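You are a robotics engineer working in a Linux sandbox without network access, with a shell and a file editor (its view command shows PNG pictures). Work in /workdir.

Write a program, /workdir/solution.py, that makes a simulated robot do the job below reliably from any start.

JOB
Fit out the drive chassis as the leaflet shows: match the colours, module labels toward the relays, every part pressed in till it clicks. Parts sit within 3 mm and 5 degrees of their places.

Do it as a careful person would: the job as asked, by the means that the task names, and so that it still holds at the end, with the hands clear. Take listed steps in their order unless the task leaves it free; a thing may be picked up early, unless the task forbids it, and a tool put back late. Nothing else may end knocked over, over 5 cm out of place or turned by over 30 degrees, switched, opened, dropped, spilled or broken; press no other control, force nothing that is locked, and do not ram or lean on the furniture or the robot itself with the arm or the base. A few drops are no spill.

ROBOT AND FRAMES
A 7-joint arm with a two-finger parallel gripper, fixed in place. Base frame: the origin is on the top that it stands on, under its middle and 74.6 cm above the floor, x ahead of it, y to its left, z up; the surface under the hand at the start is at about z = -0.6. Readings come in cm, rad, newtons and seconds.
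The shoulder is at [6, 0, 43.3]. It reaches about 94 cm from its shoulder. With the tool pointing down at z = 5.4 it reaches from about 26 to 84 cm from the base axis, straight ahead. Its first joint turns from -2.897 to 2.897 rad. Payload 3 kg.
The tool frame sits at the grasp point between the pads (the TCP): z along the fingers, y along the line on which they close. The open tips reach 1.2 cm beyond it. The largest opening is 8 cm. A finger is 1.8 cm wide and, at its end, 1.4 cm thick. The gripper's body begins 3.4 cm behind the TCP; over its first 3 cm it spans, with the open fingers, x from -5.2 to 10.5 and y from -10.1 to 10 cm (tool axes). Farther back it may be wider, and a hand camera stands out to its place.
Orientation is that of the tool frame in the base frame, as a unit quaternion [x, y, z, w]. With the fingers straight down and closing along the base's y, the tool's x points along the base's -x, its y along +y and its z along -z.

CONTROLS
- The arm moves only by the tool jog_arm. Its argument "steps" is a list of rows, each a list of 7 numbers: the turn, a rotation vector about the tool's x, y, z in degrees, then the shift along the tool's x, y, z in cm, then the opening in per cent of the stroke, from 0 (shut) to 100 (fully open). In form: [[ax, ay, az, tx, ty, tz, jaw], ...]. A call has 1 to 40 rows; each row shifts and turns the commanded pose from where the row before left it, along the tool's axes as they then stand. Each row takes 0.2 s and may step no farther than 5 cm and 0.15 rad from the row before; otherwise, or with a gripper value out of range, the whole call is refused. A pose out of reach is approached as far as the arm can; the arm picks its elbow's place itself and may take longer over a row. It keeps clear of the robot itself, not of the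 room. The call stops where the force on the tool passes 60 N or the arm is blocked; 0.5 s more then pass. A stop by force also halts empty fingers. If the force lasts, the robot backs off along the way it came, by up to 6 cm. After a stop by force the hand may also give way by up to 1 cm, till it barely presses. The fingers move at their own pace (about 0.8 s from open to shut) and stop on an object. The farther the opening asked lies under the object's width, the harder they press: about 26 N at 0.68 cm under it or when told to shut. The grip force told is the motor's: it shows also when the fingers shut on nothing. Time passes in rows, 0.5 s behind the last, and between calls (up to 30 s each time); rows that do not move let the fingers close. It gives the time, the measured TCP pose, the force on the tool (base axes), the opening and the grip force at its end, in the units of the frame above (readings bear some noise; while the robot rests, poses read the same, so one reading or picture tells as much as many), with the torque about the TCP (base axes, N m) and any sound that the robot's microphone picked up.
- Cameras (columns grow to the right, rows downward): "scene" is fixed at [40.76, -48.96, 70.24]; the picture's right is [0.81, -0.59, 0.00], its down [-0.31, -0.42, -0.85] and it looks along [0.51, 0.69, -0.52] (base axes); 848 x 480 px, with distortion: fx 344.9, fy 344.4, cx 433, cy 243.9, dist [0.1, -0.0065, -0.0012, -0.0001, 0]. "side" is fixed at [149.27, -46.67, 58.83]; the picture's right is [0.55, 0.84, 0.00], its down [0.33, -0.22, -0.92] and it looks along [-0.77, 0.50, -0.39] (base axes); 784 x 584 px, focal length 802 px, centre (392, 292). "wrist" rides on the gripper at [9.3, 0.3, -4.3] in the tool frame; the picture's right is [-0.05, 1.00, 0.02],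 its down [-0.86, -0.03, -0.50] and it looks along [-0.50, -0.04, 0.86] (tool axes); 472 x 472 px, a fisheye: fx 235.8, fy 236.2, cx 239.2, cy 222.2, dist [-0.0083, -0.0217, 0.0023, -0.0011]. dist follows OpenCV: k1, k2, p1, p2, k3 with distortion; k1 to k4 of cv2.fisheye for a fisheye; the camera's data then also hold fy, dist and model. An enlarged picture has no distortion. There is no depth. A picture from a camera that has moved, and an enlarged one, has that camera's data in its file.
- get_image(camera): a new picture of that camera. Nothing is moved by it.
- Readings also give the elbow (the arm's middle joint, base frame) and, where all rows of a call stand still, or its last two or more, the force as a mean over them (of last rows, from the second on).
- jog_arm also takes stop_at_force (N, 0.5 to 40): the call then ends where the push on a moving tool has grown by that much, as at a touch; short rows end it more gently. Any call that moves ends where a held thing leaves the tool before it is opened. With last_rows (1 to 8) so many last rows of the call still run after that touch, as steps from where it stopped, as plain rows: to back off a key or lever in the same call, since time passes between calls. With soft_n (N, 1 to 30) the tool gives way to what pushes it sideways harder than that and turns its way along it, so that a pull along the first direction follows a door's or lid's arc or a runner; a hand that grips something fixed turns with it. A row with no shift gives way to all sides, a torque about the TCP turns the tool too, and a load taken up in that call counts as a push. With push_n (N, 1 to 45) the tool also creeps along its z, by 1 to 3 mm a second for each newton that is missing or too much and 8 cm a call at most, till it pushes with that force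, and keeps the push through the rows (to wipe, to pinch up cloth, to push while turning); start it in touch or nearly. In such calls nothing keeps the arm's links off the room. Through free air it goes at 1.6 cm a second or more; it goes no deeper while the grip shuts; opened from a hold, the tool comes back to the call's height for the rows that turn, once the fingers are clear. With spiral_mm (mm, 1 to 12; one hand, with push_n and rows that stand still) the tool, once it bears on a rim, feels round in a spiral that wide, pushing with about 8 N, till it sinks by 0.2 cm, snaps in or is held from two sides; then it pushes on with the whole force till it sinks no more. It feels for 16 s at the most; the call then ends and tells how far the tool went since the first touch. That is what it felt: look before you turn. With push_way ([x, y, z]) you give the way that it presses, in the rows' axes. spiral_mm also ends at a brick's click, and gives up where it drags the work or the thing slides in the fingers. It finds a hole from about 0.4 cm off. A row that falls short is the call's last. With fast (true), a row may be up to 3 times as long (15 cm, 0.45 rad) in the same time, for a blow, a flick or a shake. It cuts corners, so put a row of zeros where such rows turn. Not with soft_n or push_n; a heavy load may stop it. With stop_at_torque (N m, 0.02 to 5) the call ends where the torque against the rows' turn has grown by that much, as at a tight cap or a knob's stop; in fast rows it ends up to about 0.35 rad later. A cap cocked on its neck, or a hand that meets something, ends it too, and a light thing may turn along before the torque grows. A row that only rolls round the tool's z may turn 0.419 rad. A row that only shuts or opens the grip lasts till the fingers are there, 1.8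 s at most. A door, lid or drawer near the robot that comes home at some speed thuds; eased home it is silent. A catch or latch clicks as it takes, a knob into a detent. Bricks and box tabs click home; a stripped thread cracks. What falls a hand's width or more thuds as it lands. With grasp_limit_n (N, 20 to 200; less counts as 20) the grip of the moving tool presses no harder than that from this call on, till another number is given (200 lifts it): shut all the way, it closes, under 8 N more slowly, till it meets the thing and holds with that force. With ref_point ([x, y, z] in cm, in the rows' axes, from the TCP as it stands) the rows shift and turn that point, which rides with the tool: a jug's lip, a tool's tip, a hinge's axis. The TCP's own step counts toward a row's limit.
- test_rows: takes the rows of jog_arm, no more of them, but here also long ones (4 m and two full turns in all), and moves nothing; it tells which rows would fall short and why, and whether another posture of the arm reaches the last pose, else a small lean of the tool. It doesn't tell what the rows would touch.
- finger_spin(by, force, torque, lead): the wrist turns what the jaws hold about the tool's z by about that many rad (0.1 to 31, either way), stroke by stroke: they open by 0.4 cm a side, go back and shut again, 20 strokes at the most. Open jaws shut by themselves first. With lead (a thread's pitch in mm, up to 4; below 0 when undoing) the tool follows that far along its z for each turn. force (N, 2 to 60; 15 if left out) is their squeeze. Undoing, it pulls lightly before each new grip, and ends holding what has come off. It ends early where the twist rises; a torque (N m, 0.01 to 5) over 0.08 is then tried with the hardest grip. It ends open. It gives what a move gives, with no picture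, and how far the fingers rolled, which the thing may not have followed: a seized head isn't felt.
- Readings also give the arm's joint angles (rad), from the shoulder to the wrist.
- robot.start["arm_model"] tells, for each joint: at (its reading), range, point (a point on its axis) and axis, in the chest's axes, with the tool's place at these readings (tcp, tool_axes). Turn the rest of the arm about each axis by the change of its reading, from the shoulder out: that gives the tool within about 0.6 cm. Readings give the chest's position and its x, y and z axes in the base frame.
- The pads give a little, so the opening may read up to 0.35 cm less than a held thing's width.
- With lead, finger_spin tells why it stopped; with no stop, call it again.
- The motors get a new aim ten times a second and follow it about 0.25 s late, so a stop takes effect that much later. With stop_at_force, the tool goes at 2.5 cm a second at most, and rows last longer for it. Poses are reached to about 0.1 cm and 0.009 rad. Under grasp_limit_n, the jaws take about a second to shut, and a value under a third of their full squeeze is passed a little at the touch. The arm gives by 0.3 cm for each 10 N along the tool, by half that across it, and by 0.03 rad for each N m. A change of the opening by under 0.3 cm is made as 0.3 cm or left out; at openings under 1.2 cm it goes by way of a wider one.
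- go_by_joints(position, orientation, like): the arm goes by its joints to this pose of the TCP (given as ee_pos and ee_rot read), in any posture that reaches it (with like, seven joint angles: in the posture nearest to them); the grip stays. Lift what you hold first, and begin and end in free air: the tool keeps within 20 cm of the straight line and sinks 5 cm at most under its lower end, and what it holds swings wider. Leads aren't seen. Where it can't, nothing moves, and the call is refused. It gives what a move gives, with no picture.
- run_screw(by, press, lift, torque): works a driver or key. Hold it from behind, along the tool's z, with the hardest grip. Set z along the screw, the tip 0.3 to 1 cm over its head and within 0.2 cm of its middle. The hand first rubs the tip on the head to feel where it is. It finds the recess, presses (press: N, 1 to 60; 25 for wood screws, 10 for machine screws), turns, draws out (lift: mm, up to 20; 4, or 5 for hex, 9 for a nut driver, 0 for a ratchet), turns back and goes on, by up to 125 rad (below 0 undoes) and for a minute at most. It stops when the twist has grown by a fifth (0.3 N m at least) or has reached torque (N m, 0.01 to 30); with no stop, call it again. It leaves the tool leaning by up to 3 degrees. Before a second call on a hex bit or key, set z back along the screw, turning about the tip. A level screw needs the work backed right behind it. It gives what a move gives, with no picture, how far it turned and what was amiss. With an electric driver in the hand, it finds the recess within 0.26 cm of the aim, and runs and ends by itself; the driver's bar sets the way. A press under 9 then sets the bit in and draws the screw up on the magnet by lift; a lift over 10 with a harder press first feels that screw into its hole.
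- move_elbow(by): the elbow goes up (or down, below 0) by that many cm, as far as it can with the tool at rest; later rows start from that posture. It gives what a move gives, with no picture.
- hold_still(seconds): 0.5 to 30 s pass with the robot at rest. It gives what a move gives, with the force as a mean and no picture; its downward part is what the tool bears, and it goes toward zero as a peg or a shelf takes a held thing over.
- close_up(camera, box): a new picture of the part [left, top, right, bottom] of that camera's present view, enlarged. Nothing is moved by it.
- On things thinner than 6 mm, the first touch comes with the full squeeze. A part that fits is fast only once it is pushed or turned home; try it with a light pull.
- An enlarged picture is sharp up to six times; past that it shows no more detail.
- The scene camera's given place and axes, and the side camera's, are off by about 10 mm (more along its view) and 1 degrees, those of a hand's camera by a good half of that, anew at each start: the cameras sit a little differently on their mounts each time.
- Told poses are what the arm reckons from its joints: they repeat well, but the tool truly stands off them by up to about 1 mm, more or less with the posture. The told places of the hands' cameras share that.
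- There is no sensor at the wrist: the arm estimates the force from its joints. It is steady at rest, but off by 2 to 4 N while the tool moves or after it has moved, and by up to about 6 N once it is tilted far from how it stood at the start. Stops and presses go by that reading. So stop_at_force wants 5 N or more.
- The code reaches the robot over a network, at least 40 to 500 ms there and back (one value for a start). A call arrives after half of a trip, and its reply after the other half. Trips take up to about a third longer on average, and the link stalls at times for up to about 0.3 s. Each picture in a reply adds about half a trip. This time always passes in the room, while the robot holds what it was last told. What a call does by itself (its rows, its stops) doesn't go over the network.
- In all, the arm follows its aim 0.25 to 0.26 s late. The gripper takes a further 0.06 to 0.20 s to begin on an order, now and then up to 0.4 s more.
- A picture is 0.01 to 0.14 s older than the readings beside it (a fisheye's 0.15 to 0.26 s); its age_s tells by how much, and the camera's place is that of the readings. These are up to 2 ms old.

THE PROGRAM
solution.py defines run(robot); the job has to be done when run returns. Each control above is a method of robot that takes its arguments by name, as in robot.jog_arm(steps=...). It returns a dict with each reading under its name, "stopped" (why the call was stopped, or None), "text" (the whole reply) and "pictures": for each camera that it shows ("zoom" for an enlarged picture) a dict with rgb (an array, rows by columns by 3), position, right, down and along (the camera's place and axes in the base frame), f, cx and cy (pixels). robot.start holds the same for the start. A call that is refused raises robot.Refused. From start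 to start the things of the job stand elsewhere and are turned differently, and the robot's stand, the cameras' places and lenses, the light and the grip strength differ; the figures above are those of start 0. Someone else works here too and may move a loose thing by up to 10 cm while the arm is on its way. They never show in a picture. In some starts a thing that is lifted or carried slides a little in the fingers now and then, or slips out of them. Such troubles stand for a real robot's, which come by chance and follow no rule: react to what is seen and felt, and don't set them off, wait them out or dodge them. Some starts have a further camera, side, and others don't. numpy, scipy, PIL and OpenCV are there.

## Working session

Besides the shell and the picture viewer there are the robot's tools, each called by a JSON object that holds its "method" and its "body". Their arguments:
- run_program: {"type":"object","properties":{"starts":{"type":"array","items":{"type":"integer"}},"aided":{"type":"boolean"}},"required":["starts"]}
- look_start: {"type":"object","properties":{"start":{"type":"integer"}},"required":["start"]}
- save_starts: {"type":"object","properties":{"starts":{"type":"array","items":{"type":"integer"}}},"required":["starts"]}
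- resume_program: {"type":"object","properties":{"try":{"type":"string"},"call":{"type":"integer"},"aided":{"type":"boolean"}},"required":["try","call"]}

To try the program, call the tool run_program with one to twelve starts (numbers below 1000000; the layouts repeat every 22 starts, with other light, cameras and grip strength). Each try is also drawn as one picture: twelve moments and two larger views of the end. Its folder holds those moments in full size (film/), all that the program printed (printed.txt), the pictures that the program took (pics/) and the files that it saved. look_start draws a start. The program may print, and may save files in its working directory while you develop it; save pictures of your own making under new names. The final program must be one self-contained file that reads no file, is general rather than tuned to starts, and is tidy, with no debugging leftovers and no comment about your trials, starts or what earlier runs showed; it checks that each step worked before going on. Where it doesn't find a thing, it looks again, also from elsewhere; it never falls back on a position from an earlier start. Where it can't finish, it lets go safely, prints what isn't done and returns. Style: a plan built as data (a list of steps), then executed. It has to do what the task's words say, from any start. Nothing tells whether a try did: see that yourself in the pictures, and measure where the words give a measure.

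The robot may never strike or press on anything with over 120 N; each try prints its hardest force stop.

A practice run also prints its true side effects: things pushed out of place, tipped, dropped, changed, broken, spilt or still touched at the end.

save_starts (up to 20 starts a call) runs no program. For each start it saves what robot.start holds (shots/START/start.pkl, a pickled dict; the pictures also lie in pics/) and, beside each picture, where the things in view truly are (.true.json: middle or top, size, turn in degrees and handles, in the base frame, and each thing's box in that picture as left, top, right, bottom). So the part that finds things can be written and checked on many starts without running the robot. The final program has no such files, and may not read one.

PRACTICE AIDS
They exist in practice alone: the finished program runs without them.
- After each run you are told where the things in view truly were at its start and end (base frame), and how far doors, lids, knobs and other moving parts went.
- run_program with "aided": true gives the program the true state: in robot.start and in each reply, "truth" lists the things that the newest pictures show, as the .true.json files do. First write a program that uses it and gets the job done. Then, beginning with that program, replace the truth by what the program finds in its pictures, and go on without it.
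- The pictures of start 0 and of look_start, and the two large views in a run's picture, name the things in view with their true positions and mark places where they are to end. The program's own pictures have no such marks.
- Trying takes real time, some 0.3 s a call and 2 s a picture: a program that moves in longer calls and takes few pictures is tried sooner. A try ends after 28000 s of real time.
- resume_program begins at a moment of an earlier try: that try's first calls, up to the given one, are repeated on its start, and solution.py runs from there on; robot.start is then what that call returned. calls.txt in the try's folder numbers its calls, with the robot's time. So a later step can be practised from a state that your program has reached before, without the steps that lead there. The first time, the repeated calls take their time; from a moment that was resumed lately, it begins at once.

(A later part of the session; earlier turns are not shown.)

```bash
cd /workdir/dev && wc -l src/*.py && cat src/85_handling.py
```

```text
   244 src/10_geometry.py
   128 src/20_shapes.py
   149 src/30_view.py
   296 src/40_arm.py
   182 src/50_fixtures.py
   142 src/60_parts.py
   397 src/70_scene.py
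   414 src/80_planning.py
   365 src/85_handling.py
   122 src/90_job.py
  2439 total
# ---------------------------------------------------------------- taking, putting and pressing

CRUISE, CARRY = 8.5, 3.0
GIVE = 0.02
HARDEST_PUSH = 48
PAD_FIRMNESS = 50
OFFSETS = [(0, 0, 0), (0, 0, 0), (0.16, 0, 0), (-0.16, 0, 0), (0, 0.16, 0), (0, -0.16, 0), (0, 0, 3), (0, 0, -3)]


class Handler:
    """Carries out the moves of one part, and checks each of them by sight and by touch."""

    def __init__(self, bench, part):
        self.bench, self.arm, self.part = bench, bench.arm, part
        self.radius = np.linalg.norm(part.shape.high) + 1.2
        self.grip = None
        self.fresh_grip = False
        self.taken_at = None
        self.heading_for = None
        self.pressed = False
        self.shunned = []
        self.former_places = []

    @property
    def riders(self):
        return hand_boxes(max(self.arm.width, self.arm.opening)) + self.arm.load

    def ground(self):
        """What the hand keeps above. It carries a part low, so that it can't fall far, but wide of all other parts."""
        bench = self.bench
        if not self.grip or any(part.T is None for part in bench.parts):
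            return slab(bench.table + CRUISE)
        ground = slab(bench.table + CARRY)
        for other in bench.parts:
            if other is not self.part:
                berth = other.shape.high[1] + (2 if other.seated else 10)
                top = min(other.boxes().reach(Z).max(), bench.table + CRUISE)
                ground += Boxes(pose(at=(*other.T[:2, 3], top - 5)), (berth, berth, 5))
        return ground

    def above(self, tool):
        """The pose over this one at which the hand and its load are clear of the work."""
        bench, tools = self.bench, shifted(tool, np.outer(np.arange(0, 16, 0.5), Z))
        work = bench.things(self.part, bench.leaflet)[len(ROBOT_STAND.poses):] + self.ground()
        return tools[np.argmax(room_for(self.riders, tools, work, 1.5).min(1))]

    def reach_over(self, goal, height):
        """Goes at least so high above the goal, in a posture that can come straight down. Tells whether it could."""
        arm, bench, above = self.arm, self.bench, self.above(shifted(goal, height * Z))
        posture, cost = arm.model.postures(goal[None], bench.obstacles(self.part), arm.joints, (above - goal)[2, 3])
        posture, reached = arm.model.solve(above[None], posture[0], 3)
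        obstacles = bench.things(self.part if self.grip else None) + self.ground()
        return np.isfinite(cost[0]) and reached[0] and arm.travel(above, obstacles, posture[0])

    def hover(self, goal):
        """Goes to above the goal. Where no way leads there, it seeks one from higher up."""
        arm, self.heading_for = self.arm, goal
        while not any(self.reach_over(goal, height) for height in (5, 10)):
            higher = shifted(arm.aim, np.outer(range(1, 6), Z))
            room = room_for(self.riders, higher, self.bench.things(self.part)).min()
            if room < 0.3 or arm.aim[2, 3] > self.bench.table + 20:
                raise Setback("the arm can't get there")
            arm.glide(higher[-1], 1.2)
        arm.settle()

    def rise(self):
        arm = self.arm
        arm.glide(shifted(arm.aim, 2 * Z), 0.4)
        arm.glide(self.above(shifted(arm.aim, 3 * Z)), 1.2)

    def draw_in(self):
        """Brings the part in from far out, where it would be lost if it fell."""
        arm, bench = self.arm, self.bench
        out = (arm.aim[:3, 3] - arm.model.shoulder) * (1, 1, 0)
        goal = self.above(shifted(arm.aim, (EASY_REACH + 7) * unit(out) - out))
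        posture, reached = arm.model.solve(goal[None], arm.joints, 3)
        if np.linalg.norm(out) > EASY_REACH + 15 and reached[0]:
            arm.travel(goal, bench.things(self.part) + self.ground(), posture[0])

    def touch_down(self, goal, beyond):
        """Comes down gently to the goal and a little beyond, till it touches. Gives the height left."""
        self.arm.jog(shifted(goal, -beyond * Z), 0.12, stop_at_force=7)
        if self.grip and not self.arm.holding:
            raise Setback("it slipped out")
        return self.arm.tool[2, 3] - goal[2, 3]

    def sight(self, views):
        """Takes another picture of the part where it rests. Gives how far it is from where it was thought to be."""
        bench, part, expected = self.bench, self.part, self.part.T
        views.append(self.arm.close_view(expected[:3, 3], self.radius))
        T, score = bench.track(part, expected, views, LEVEL)
        if score < 0.55 or evidence(part.shape, T, views[-1:], bench.things(part)) < -5:
            raise Setback("it doesn't lie where it did")
        part.T = bench.right_way_round(part, T, views)
        distance, angle = gap(part.T, expected)
        upright_cell = part.kind == "battery" and part.T[2, 2] * expected[2, 2] > 0.9
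        if distance > 0.6 or angle > 4 and not upright_cell:
            self.heading_for = None
            raise Setback("it has moved")
        return part.T[:3, 3] - expected[:3, 3]

    def approach(self, goal, height):
        """Comes to this height over a pose at the part, looking twice where the part is. Gives the corrected pose."""
        views = []
        self.hover(goal)
        goal = shifted(goal, self.sight(views))
        self.arm.glide(shifted(goal, (height + 0.3) * Z), 0.5, stop_at_force=12)
        goal = shifted(goal, self.sight(views))
        self.arm.glide(shifted(goal, height * Z), 0.3)
        return goal

    def hold(self, T):
        """Notes that the part is in the hand, at this pose."""
        self.part.T = T
        self.grip = replace(self.grip, tools=inverse(T) @ self.arm.tool)
        self.arm.load = self.part.shape.solids.moved(inverse(self.grip.tools))

    def take(self, grip):
        arm, part, goal = self.arm, self.part, self.part.T @ grip.tools
        arm.grip(grip.openings)
        goal = self.approach(goal, part.boxes().reach(Z).max() + self.riders[:6].moved(goal).reach(-Z).max() + 0.2)
        arm.jog(goal, 0.25, stop_at_force=8)
        if gap(arm.tool, goal)[0] > 0.35:
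            raise Setback("the fingers met something")
        arm.grip(0)
        narrowest = grip.widths - 0.5 if grip.areas else 0.3
        if not narrowest < arm.width < grip.widths + 0.15:
            arm.grip(grip.openings)
            raise Setback("the grip didn't take")
        self.grip, self.taken_at, self.fresh_grip, self.pressed = grip, goal, grip.areas > 0, False
        T = nudged(part.T, np.r_[np.cross(part.T[:3, :3] @ nearest_face(grip.tools[:3, 1]), arm.tool[:3, 1]), 0 * Z])
        self.hold(shifted(T, -arm.tool[:3, 1] * (inverse(arm.tool) @ T @ grip.tools)[1, 3]))
        self.rise()
        self.draw_in()

    def measure(self):
        """Looks at how the part sits in the fingers. It counts as having slid only if that fits clearly better."""
        arm, bench, part = self.arm, self.bench, self.part
        if not arm.holding:
            raise Setback("it slipped out")
        expected = arm.tool @ inverse(self.grip.tools)
        views = [arm.close_view(expected[:3, 3], self.radius)]
        T, score = max((bench.fit_part(part, expected, views, REACHES[first:], hinged(0 * Z, PAD_FIRMNESS))
                        for first in (4, 3)), key=lambda fit: fit[1])
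        if score < 0.86:
            slid = bench.track(part, expected, views, hinged(arm.tool[:3, 1], PAD_FIRMNESS))
            if slid[1] > score + 0.1:
                T, score = slid
        if score < 0.55:
            raise Setback("it can't be made out in the fingers")
        self.hold(T)

    def aim_for(self, move, views):
        """Looks at the part in the fingers and at the move's holder. Gives the tool's pose and opening at the end."""
        arm, holder = self.arm, move.holder
        self.measure()
        if holder:
            views.append(arm.close_view(move.T[:3, 3], 5 if holder.kind == "module" else 9))
            views[-1].hand += arm.load.moved(arm.tool).grown(0.15)
            move.T = self.bench.refit(holder, views, self.part) @ move.T
        goal, obstacles = move.T @ self.grip.tools, self.bench.obstacles(self.part)
        for leeway in (0, 0.25):
            openings, costs = best_openings(goal[None], self.grip.widths[None], LEAVING, obstacles.grown(-leeway))
            if np.isfinite(costs[0]):
                return goal, openings[0]
        self.fresh_grip = False
        raise Setback("it has slid too far in the fingers")

    def ease_off(self, rest):
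        """Takes a push back as far as the force over its value at rest allows, so that it never becomes a pull."""
        arm = self.arm
        slack = pose(arm.aim[:3, :3], arm.tool[:3, 3] - 0.12 * Z)
        for _ in range(3):
            left, allowed = (slack - arm.aim)[2, 3], 0.035 * (arm.force - rest)[2]
            if min(left, allowed) > 0.08:
                arm.jog(shifted(slack, min(allowed - left, 0) * Z), 0.4)
        arm.aim = slack

    def push(self, goal, hardest):
        """Pushes straight down in short steps till the part has clicked and bears. Tells whether it got to the goal.

        The grip stays light while the part may snap forward, so that it can give; it tightens near the goal.
        """
        arm, rest = self.arm, self.arm.force
        rim = FOOT_LENGTH[self.part.kind] * self.bench.scale - 0.12
        for _ in range(34):
            force, height = arm.force - rest, arm.tool[2, 3] - goal[2, 3]
            if force[2] > min(hardest, 10 if arm.clicked else hardest if height < rim else 18) or height < -1.6:
                break
            step = GIVE * force * (1, 1, 0) - (0.25 if force[2] < 12 else 0.15) * Z
            stopped = arm.jog(shifted(arm.aim, step), grasp_limit_n=GRIP_FORCE + int(100 * np.clip(0.3 - height, 0, 1)))
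            if stopped and not arm.clicked:
                break
        self.ease_off(rest)
        return arm.clicked or arm.tool[2, 3] - goal[2, 3] < 0.25

    def put(self, move):
        """Sets the part down, or presses it into its hole, and lets go of it."""
        arm, part, views = self.arm, self.part, []
        seating = move.holder is part.holder
        height = 3.0 if seating and part.kind == "module" else 1.7
        self.hover(move.T @ self.grip.tools)
        goal, opening = self.aim_for(move, views)
        for across, along, yaw in OFFSETS:
            arm.glide(shifted(goal, (height + 0.7) * Z), 0.5, stop_at_force=15)
            goal, opening = self.aim_for(move, views)
            goal = nudged(goal, np.r_[yaw * DEG * Z, across * np.cross(goal[:3, 1], Z) + along * goal[:3, 1]])
            arm.glide(shifted(goal, height * Z), 0.2)
            goal = shifted(goal, (arm.aim[:3, 3] - arm.tool[:3, 3]) * (0.5, 0.5, 0))
            arm.glide(shifted(goal, (height - 0.3) * Z), 0.2)
            arm.clicked = False
            left = self.touch_down(goal, 0.6)
            if not seating and abs(left) < 0.35 or move.holder and self.push(goal, HARDEST_PUSH if seating else 6):
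                return self.let_go(opening)
        raise Setback("it didn't come down where it should")

    def let_go(self, opening):
        self.part.T = self.arm.tool @ inverse(self.grip.tools)
        self.grip, self.arm.load = None, Boxes()
        self.arm.grip(opening)

    def touch(self, tool):
        """Brings the shut fingertips down on the part, at about this pose. Gives the pose at which they bear on it."""
        self.arm.grip(0)
        if self.touch_down(self.approach(tool, 1.5), 0.7) < -0.5:
            raise Setback("it isn't under the fingers")
        return pose(self.arm.aim[:3, :3], self.arm.tool[:3, 3])

    def slide(self, way, depth):
        """Takes the thing under the fingertips along this way, aiming so deep into it, while they bear on it."""
        arm, first = self.arm, pose(self.arm.aim[:3, :3], self.arm.tool[:3, 3])
        for step in np.linspace(0, way, int(np.linalg.norm(way)) + 2):
            sunk = first[2, 3] - arm.tool[2, 3]
            aim = shifted(first, step - (sunk + depth) * Z)
            if sunk > 0.8 * self.part.shape.high.min() or arm.jog(aim, 0.4, stop_at_force=9 + 30 * depth):
                break
        self.part.T = shifted(self.part.T, 0.9 * (arm.tool - first)[:3, 3])
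        self.rise()

    def drag(self, tool, way):
        """Slides the part along this way and finds it again. Far out, the arm gives more."""
        part, origin = self.part, self.part.T[:3, 3]
        reach = np.linalg.norm((self.touch(tool)[:3, 3] - self.arm.model.shoulder)[:2])
        self.former_places += [origin, origin + way]
        self.slide(way, np.interp(reach, (EASY_REACH, 78), (0.3, 0.7 if part.kind == "module" else 0.4)))
        self.bench.find(part, origin)

    def drag_tray(self, place):
        """Slides a tray toward this place, as far as the way is free, and finds it again."""
        arm, bench, tray = self.arm, self.bench, self.part
        steps = np.linspace(0, (place - tray.T[:3, 3]) * (1, 1, 0), 21)
        room = room_for(tray.shape.solids, shifted(tray.T, steps), bench.things(tray, *bench.parts)).min(1)
        way = steps[np.minimum.accumulate(room) > min(0, room[0]) - 0.1][-1]
        tools = pose(leaning_axes([(0, 0)], 15), apply(tray.T, (0, 2.5, tray.shape.high[2] + 1.2)))
        costs = sum(tightness(at, np.zeros(len(at)), bench.things(tray))
                    + arm.model.postures(at, bench.obstacles(), lift=10)[1] for at in (tools, shifted(tools, way)))
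        if np.isinf(costs.min()):
            raise Setback(f"the {tray.name} is out of reach")
        goal = tools[costs.argmin()]
        arm.grip(0)
        self.hover(goal)
        arm.glide(shifted(goal, 1.5 * Z), 0.5, stop_at_force=12)
        self.touch_down(goal, 0.7)
        self.slide(way, 0.5)
        bench.follow_trays(tray.T[:3, 3])

    def press(self):
        """Presses the part, which stands in the mouth of its seat, home with the fingertips."""
        tools, costs = Planner(self.bench, self.part, self.shunned).touches()
        if np.isfinite(costs).any():
            first = self.touch(tools[costs.argmin()])
            self.arm.clicked = False
            self.push(shifted(first, -0.4 * Z), HARDEST_PUSH)
            self.rise()
        self.pressed = True
        self.check_seated()

    def check_seated(self):
        """Looks whether the part stays in its seat: from where the hand is, and in doubt from other places."""
        part, bench, clicked = self.part, self.bench, self.arm.clicked
        T, score = bench.track(part, part.T, [self.arm.close_view(part.T[:3, 3], self.radius)], LEVEL)
        if not (clicked and score > 0.6 and part.at_seat(T) and part.at_seat(part.T)):
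            bench.look_over(bench.chassis)
            bench.find(part)
        part.seated = (clicked or self.pressed) and part.at_seat(part.T)

    def carry_out(self, move):
        if not self.grip:
            self.take(move.grip)
        self.put(move)
        self.part.T = move.T
        self.rise()
        if move.holder is self.part.holder:
            self.check_seated()

    def advance(self, seating):
        """Makes the part's next move. Tells whether there was one."""
        part = self.part
        if part.T is None:
            self.bench.find(part)
        if seating and not self.grip and not self.pressed and part.at_seat(part.T, proud=0.6):
            self.press()
            return True
        planner = Planner(self.bench, part, self.shunned)
        grips = self.grip[None] if self.grip else planner.picks()
        awkwardness = 0 if self.grip else grips.costs.min(initial=NO_GRIP)
        if drag := awkwardness > AWKWARD and planner.drag(awkwardness, self.former_places):
            self.drag(*drag)
        elif move := planner.choose(grips, seating):
            self.carry_out(move)
        elif self.grip:
            raise Setback("there is nowhere to put it")
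        return bool(drag or move)

    def work_loose(self):
        """Drags the part to any new place or, if that promises little, lifts it out askew. Tells whether it could."""
        planner = Planner(self.bench, self.part, self.shunned)
        drag = planner.drag(np.inf, self.former_places)
        stuck = not drag or len(self.former_places) > 6 or planner.rests_on(self.bench.chassis)
        if grip := stuck and planner.askew_pick():
            self.take(grip)
            self.set_aside()
            self.bench.find(self.part)
        elif drag:
            self.drag(*drag)
        return bool(grip or drag)

    def set_aside(self):
        """Sets the part down close by, else where it was taken or, failing that, where the hand is."""
        arm = self.arm
        self.part.T = arm.tool @ inverse(self.grip.tools)
        refuge = Planner(self.bench, self.part, self.shunned).refuge(self.grip)
        goal = self.taken_at if refuge is None else refuge
        try:
            self.hover(goal)
            arm.jog(shifted(goal, 3 * Z), 0.5, stop_at_force=10)
        finally:
            arm.settle()
            if arm.holding:
                arm.jog(shifted(arm.aim, (goal - arm.aim)[2, 3] * Z), 0.2, stop_at_force=7)
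            self.let_go(self.grip.openings)
        self.rise()

    def recover(self):
        """After a setback: takes the hand up, and goes on with the same grip once or else finds the part again."""
        arm, bench, part = self.arm, self.bench, self.part
        arm.settle()
        if self.grip and not arm.holding:
            self.let_go(0)
            part.T = shifted(part.T, (1 - bench.obstacles(part).first_hit(part.T[:3, 3], -Z[None]).clip(0, 40)) * Z)
        elif self.heading_for is not None:
            self.shunned.append(self.heading_for)
        self.heading_for = None
        if gap(self.above(arm.aim), arm.aim)[0] > 0.1:
            self.rise()
        if self.grip and self.fresh_grip:
            self.fresh_grip = False
            return self.measure()
        if self.grip:
            self.set_aside()
            bench.resurvey(SURVEY)
            bench.review()
        bench.find(part)
```

```bash
cd /workdir/dev && cat src/90_job.py && cat f3.py && cat t44.py && cat h.py
```

```text
# ---------------------------------------------------------------- the job

MODULE_COLOURS, FUSE_COLOURS = ("white", "orange", "yellow", "teal"), ("red", "blue")
MOST_MOVES, MOST_SETBACKS = 24, 10
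TRAY_LEEWAY = 3.0
TROUBLES = (Setback, ValueError, IndexError)  # the last two come of measurements that are empty or degenerate


def kit(chassis, module_colours, fuse_colours):
    """The parts in the leaflet's order."""
    modules = [Thing(f"{colour} module", "module", colour, chassis, (x, MODULE_Y, 4.8))
               for colour, x in zip(module_colours, MODULE_X)]
    plugs = [Thing(f"{module.colour} plug", "plug", module.colour, module, PLUG_ON_MODULE) for module in modules]
    relays = [Thing(f"relay K{i}", "relay", "grey", chassis, (x, FRONT_Y, 3.78)) for i, x in enumerate(RELAY_X, 1)]
    fuses = [Thing(f"{colour} fuse", "fuse", colour, chassis, (x, FRONT_Y, 3.28))
             for colour, x in zip(fuse_colours, FUSE_X)]
    battery = Thing("battery", "battery", "purple", chassis, (BATTERY_X, FRONT_Y, 3.28))
    parts = modules + plugs + relays + fuses + [battery]
    for part in parts:
        part.shape = part_shape(chassis.shape.scale, part.kind)
    return parts


def spot(bench, part):
    if not bench.search(part, 5):
        bench.find(part)


def work_on(bench, part, done, seating=False, may_clear=True):
    """Moves the part on till done() holds, recovering from setbacks as long as there is hope."""
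    handler, setbacks, upset = Handler(bench, part), 0, False
    for move in itertools.count():
        try:
            if upset:
                handler.recover()
                upset = False
            if not handler.grip and (done() or setbacks > MOST_SETBACKS or move > MOST_MOVES):
                return
            if not (handler.advance(seating) or may_clear and move_neighbour(bench, part) or handler.work_loose()):
                raise Setback("there is no way to take it")
        except TROUBLES as why:
            print(f"{part.name}: {why}")
            setbacks, upset = setbacks + (4 if part.T is None else 1), True
            if setbacks > MOST_SETBACKS + 3:
                return


def move_neighbour(bench, part):
    """Moves aside a loose part that keeps the hand from this one. Tells whether there was one."""
    if blocker := Planner(bench, part).blocker():
        first = blocker.T
        work_on(bench, blocker, lambda: blocker.T is None or gap(blocker.T, first)[0] > 6, may_clear=False)
        return blocker.T is None or gap(blocker.T, first)[0] > 1
    return False


def clear_away(bench, part):
    work_on(bench, part, lambda: part.T is None or not Planner(bench, part).in_the_way())


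def seat(bench, part):
    work_on(bench, part, lambda: part.seated or not part.holder.seated, seating=True)


def fit(bench, part):
    """Seats the part. Should its holder come out meanwhile, that is seated again first."""
    if part.holder.seated:
        seat(bench, part)
        if not part.holder.seated:
            seat(bench, part.holder)
            seat(bench, part)


def put_back(bench, tray, place):
    """Returns a tray to its place, if a dragged part has taken it along."""
    if np.linalg.norm(tray.T[:3, 3] - place) > TRAY_LEEWAY:
        Handler(bench, tray).drag_tray(place)
    if np.linalg.norm(tray.T[:3, 3] - place) > TRAY_LEEWAY:
        raise Setback(f"the {tray.name} isn't back in its place")


def withdraw(bench):
    """Opens the hand and takes it well above the work."""
    arm = bench.arm
    arm.jog(shifted(arm.aim, 6 * Z))
    arm.grip(Arm.STROKE)
    if not any(bench.go_to_station(*station) for station in SURVEY):
        raise Setback("the hand couldn't be taken away")


def perform(step, *arguments):
    """Carries out a step of the plan, a second time if need be. Tells whether it went through."""
    for _ in range(2):
        try:
            step(*arguments)
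            return True
        except TROUBLES as why:
            print(f"{step.__name__}: {why}")
    return False


def plan_for(parts, trays):
    """The job's steps. Parts that are in already are passed over in the second round of fitting."""
    plainest_first = sorted(parts, key=lambda part: (part.colour not in TINTS, -part.shape.high.prod()))
    spotting = [(spot, part) for part in plainest_first]
    clearing = [(clear_away, part) for part in parts[1:]]
    fitting = [*((fit, part) for part in parts), (Bench.review,)]
    tidying = [(put_back, tray, tray.T[:3, 3]) for tray in trays]
    return [(Bench.map_bench,), *spotting, *clearing, *fitting, *fitting, *tidying, (withdraw,)]


def run(robot):
    bench = Bench(Arm(robot))
    if not perform(Bench.find_fixtures, bench):
        print("Not done: no part is fitted.")
        return
    bench.parts = kit(bench.chassis, bench.read_labels(MODULE_LABELS, MODULE_COLOURS),
                      bench.read_labels(FUSE_LABELS, FUSE_COLOURS))
    for step, *arguments in plan_for(bench.parts, bench.trays):
        perform(step, bench, *arguments)
    missing = [part.name for part in bench.parts if not part.seated]
    print("Not done: " + ", ".join(missing) if missing else "All parts are in.")
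_put_back=put_back
def put_back(bench,tray,place):
    if not getattr(tray,'forced',0):
        tray.forced=1
        ways=np.array([4.5*heading(a*DEG) for a in range(0,360,30)])
        room=room_for(tray.shape.solids,shifted(tray.T,ways),bench.things(tray,*bench.parts),10.0).min(1)
        reach=np.linalg.norm((tray.T[:3,3]+ways-bench.arm.model.shoulder)[:,:2],axis=1)
        way=ways[(np.minimum(room,2)-.1*abs(reach-55)).argmax()]
        L('FORCED TRAY',tray.name,way)
        Handler(bench,tray).drag_tray(tray.T[:3,3]+way); L('TRAY OFF',tray.T[:3,3]-place)
    _put_back(bench,tray,place); L('TRAY BACK',tray.T[:3,3]-place)
from t21 import *
r=Light('026_start239'); home=r.snaps[0]['Ts'][2]; b,p,_=r.bench(r.snaps[-1]); tray=b.trays[0]; arm=b.arm
print(gap(tray.T,home),tray.T[:3,3],home[:3,3],arm.model.shoulder)
for y in (2.5,6,9):
  for lean in ((0,0),(-20,0),(20,0),(-20,12)):
    tools=pose(leaning_axes([lean],15),apply(tray.T,(0,y,3.2))); way=apply(home,(0,y,3.2))-tools[0,:3,3]
    print(y,lean,tools[0,:3,3].round(),way.round(1),[np.min(tightness(at,np.zeros(len(at)),b.things(tray))+arm.model.postures(at,b.obstacles(),lift=10)[1]).round(1) for at in (tools,shifted(tools,way))])
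ims=[plan_map(r.bench(r.at(n,'plan'))[0],None,np.array([66,44]),24,420) for n in (295,400)]+[plan_map(b,tray,np.array([66,44]),24,420,[(tray.T[:3,3],(home-tray.T)[:3,3])])]
show(ims,3,420)
import pickle, time, traceback, os
np.set_printoptions(precision=2,suppress=True,linewidth=250)
class H:
    n=0; pic=0; bench=None; log=None; t0=time.time(); events=[]; truth={}
def L(*a):
    if H.log: print(f'[{H.n}]',*a,file=H.log,flush=True)
def P(T): return 'None' if T is None else f'{T[:3,3]} up{T[2,:3]}'
class Spy:
    def __init__(s,r): s.r=r; s.start=r.start; s.Refused=r.Refused; s.f=open('replies.pkl','wb'); s.keep('start',r.start)
    def keep(s,n,rep):
        t=rep.get('truth') or []
        for x in (t.get('things',[]) if isinstance(t,dict) else t):
            key=(x['name'],tuple(x['centre']),x.get('yaw'),x.get('tilt'))
            if key not in H.truth: H.truth[key]=1; L('   truth',*key)
        rep=dict(rep); rep['pictures']={k:dict(p,rgb=cv2.imencode('.png',p['rgb'],[cv2.IMWRITE_PNG_COMPRESSION,1])[1].ravel()) for k,p in (rep.get('pictures') or {}).items()}
        pickle.dump((n,rep),s.f); s.f.flush()
    def __getattr__(s,n):
        def f(**k):
            H.n+=1
            try: rep=getattr(s.r,n)(**k)
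            except s.Refused as e: L('   REFUSED',n,str(e)[:200]); pickle.dump((n,{'refused':str(e)}),s.f); raise
            s.keep(n,rep)
            if 'ee_pos' in rep:
                H.F=max(getattr(H,'F',0),rep['force'][2])
                o={a:b for a,b in k.items() if a in ('stop_at_force',)}
                txt=' '.join(l.split(';')[0].replace('the force on the tool changed by as much as was asked','touch') for l in rep['text'].split('\n') if l.split(':')[0] not in rep or l[:5] in ('heard','stopp'))
                L('   .',n[:3],len(k.get('steps',())),*o.values(),np.array(rep['ee_pos']),'F',np.round(rep['force']),'w',rep['grip_width'],round(rep['finger_force']),txt[:260])
            return rep
        return f
def wrap(cls,name,before=None,after=None):
    f=getattr(cls,name)
    def g(self,*a,**k):
        c=before(self,*a,**k) if before else None
        r=f(self,*a,**k)
        if after: after(self,r,c,*a,**k)
        return r
    setattr(cls,name,g)
def saym(p,m):
    if m is None: return 'NONE'
    t=p.T@m.grip.tools; u=m.T@m.grip.tools; ax=abs(m.grip.tools[:3,1]); sg=lambda t:'%+d'%(np.degrees(np.arccos(min(1,-t[2,2])))*np.sign(t[2,0]))
    return f"{'xyz'[ax.argmax()]}{sg(t)}/{sg(u)} o{m.grip.openings-m.grip.widths:.1f} w{m.grip.widths:.2f}>{'seat' if m.holder is p.holder else 'slot' if m.holder else 'stand' if m.T[2,2]>.9 else 'lie'}:{m.cost:.0f} tcp{m.grip.tools[:3,3]} to{m.T[:3,3]}"
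def D(A,B,R=np.eye(3)): return f'd{(A[:3,3]-B[:3,3])@R} r{np.round(turn_vector(A[:3,:3]@B[:3,:3].T)@R/DEG,1)}'
def note(self,*a): L('SETBACK',*a); H.events.append(f'{H.n}'+('s' if 'left the tool' in a[0] else 'R' if 'refused' in a[0] else ':'+str(a[0])[-16:]))
Setback.__init__=lambda self,*a:(note(self,*a),Exception.__init__(self,*a))[1]
wrap(Bench,'__init__',after=lambda s,*a:setattr(H,'bench',s))
wrap(Bench,'find_fixtures',after=lambda s,*a:L('FIXTURES',round(s.scale,3),round(s.table,2),1e3*s.arm.joint_errors[1:6],[P(t.T)[:20] for t in s.fixtures],round(time.time()-H.t0)))
wrap(Bench,'fit_part',after=lambda s,r,*a,**k:setattr(H,'score',max(r[1],getattr(H,'score',0))))
def z(*a,**k): H.score=0
wrap(Bench,'inspect',z,lambda s,r,c,p,x:L('INSPECT',p.name,x,round(H.score,2),P(p.T)))
wrap(Planner,'choose',after=lambda s,r,*a,**k:L('PLAN',s.part.name,saym(s.part,r),round(time.time()-H.t0)))
wrap(Handler,'sight',lambda s,*a:(z(),s.part.T)[1],lambda s,r,c,*a:L('  sight',round(H.score,2),D(s.part.T,c)))
wrap(Handler,'measure',lambda s,*a:(z(),s.arm.tool@inverse(s.grip.tools))[1],lambda s,r,c,*a:L('  measure',round(H.score,2),D(s.part.T,c,s.arm.tool[:3,:3]),P(s.part.T)))
wrap(Planner,'drag',after=lambda s,r,c,w,*a:L('DRAG',s.part.name,round(w,1),r and (P(r[0]),r[1])))
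wrap(Handler,'check_seated',lambda s:z(),lambda s,*a:L('  CHECK',s.part.name,s.part.seated,round(H.score,2)))
wrap(Handler,'push',lambda s,*a:setattr(H,'F',0),lambda s,r,c,g,*a:L('  push',r,s.arm.clicked,'peak',H.F,'left %.2f'%(s.arm.tool[2,3]-g[2,3])))
_fp=fit_pose
def fit_pose(*a,**k):
    r=_fp(*a,**k); H.agree=max(r[1],getattr(H,'agree',0)); H.last=(a,r); return r
wrap(Bench,'refit',lambda s,h,*a:(setattr(H,'agree',0),h.T)[1],lambda s,r,c,h,*a:L('  refit',h.name,round(H.agree,2),D(h.T,c)))
wrap(Handler,'let_go',after=lambda s,*a:L('  let go at',P(s.part.T),'in holder',(inverse(s.part.holder.T)@s.part.T)[:3,3]/s.bench.scale-s.part.place,'click',s.arm.clicked))
wrap(Arm,'develop',after=lambda s,r,*a:setattr(r,'n',H.n))
def snap(label,thing,T,views):
    b=H.bench; things=b.fixtures+b.parts
    pickle.dump(dict(n=H.n,label=label,i=things.index(thing),T=T,Ts=[t.T for t in things],seated=[t.seated for t in things],scale=b.scale,tool=b.arm.tool,joints=b.arm.joints,width=b.arm.width,mount=b.arm.mount_error,je=b.arm.joint_errors,
        views=[dict(v.__dict__,rgb=None,hand=(v.hand.poses,v.hand.halves)) for v in views],palette=vars(b.palette),edge=None if H.edge else b.from_edge),H.snaps); H.snaps.flush(); H.edge=True
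H.edge=False; H.snapped=-1
def snap_fit(s,part,T,views,*a,**k):
    if H.snapped!=H.n:
        names=[f.name for f in traceback.extract_stack()]
        H.snapped=H.n; snap(([n for n in ('sight','measure','inspect','check_seated') if n in names]+['other'])[0],part,T,views)
wrap(Bench,'fit_part',snap_fit)
wrap(Bench,'refit',lambda s,h,views,*a:snap('refit',h,h.T,views))
wrap(Planner,'__init__',lambda s,b,p,*a,**k:snap('plan',p,p.T,[]))
import builtins,sys
def print(*a,**k):
    e=sys.exc_info()[1]
    if isinstance(e,(ValueError,IndexError)) and 'file' not in k: H.events.append(f'{H.n}EXC'); builtins.print(traceback.format_exc())
    builtins.print(*a,**k)
_run=run
def run(robot):
    H.log=open('log.txt','w'); H.snaps=open('snaps.pkl','wb')
    import contextlib
    try:
        with contextlib.redirect_stdout(H.log): _run(Spy(robot))
    except Exception: L(traceback.format_exc()); print(traceback.format_exc()[-300:])
    print(H.n,round(time.time()-H.t0),''.join('+' if p.seated else '-' for p in H.bench.parts),' '.join(H.events)[:300])
```

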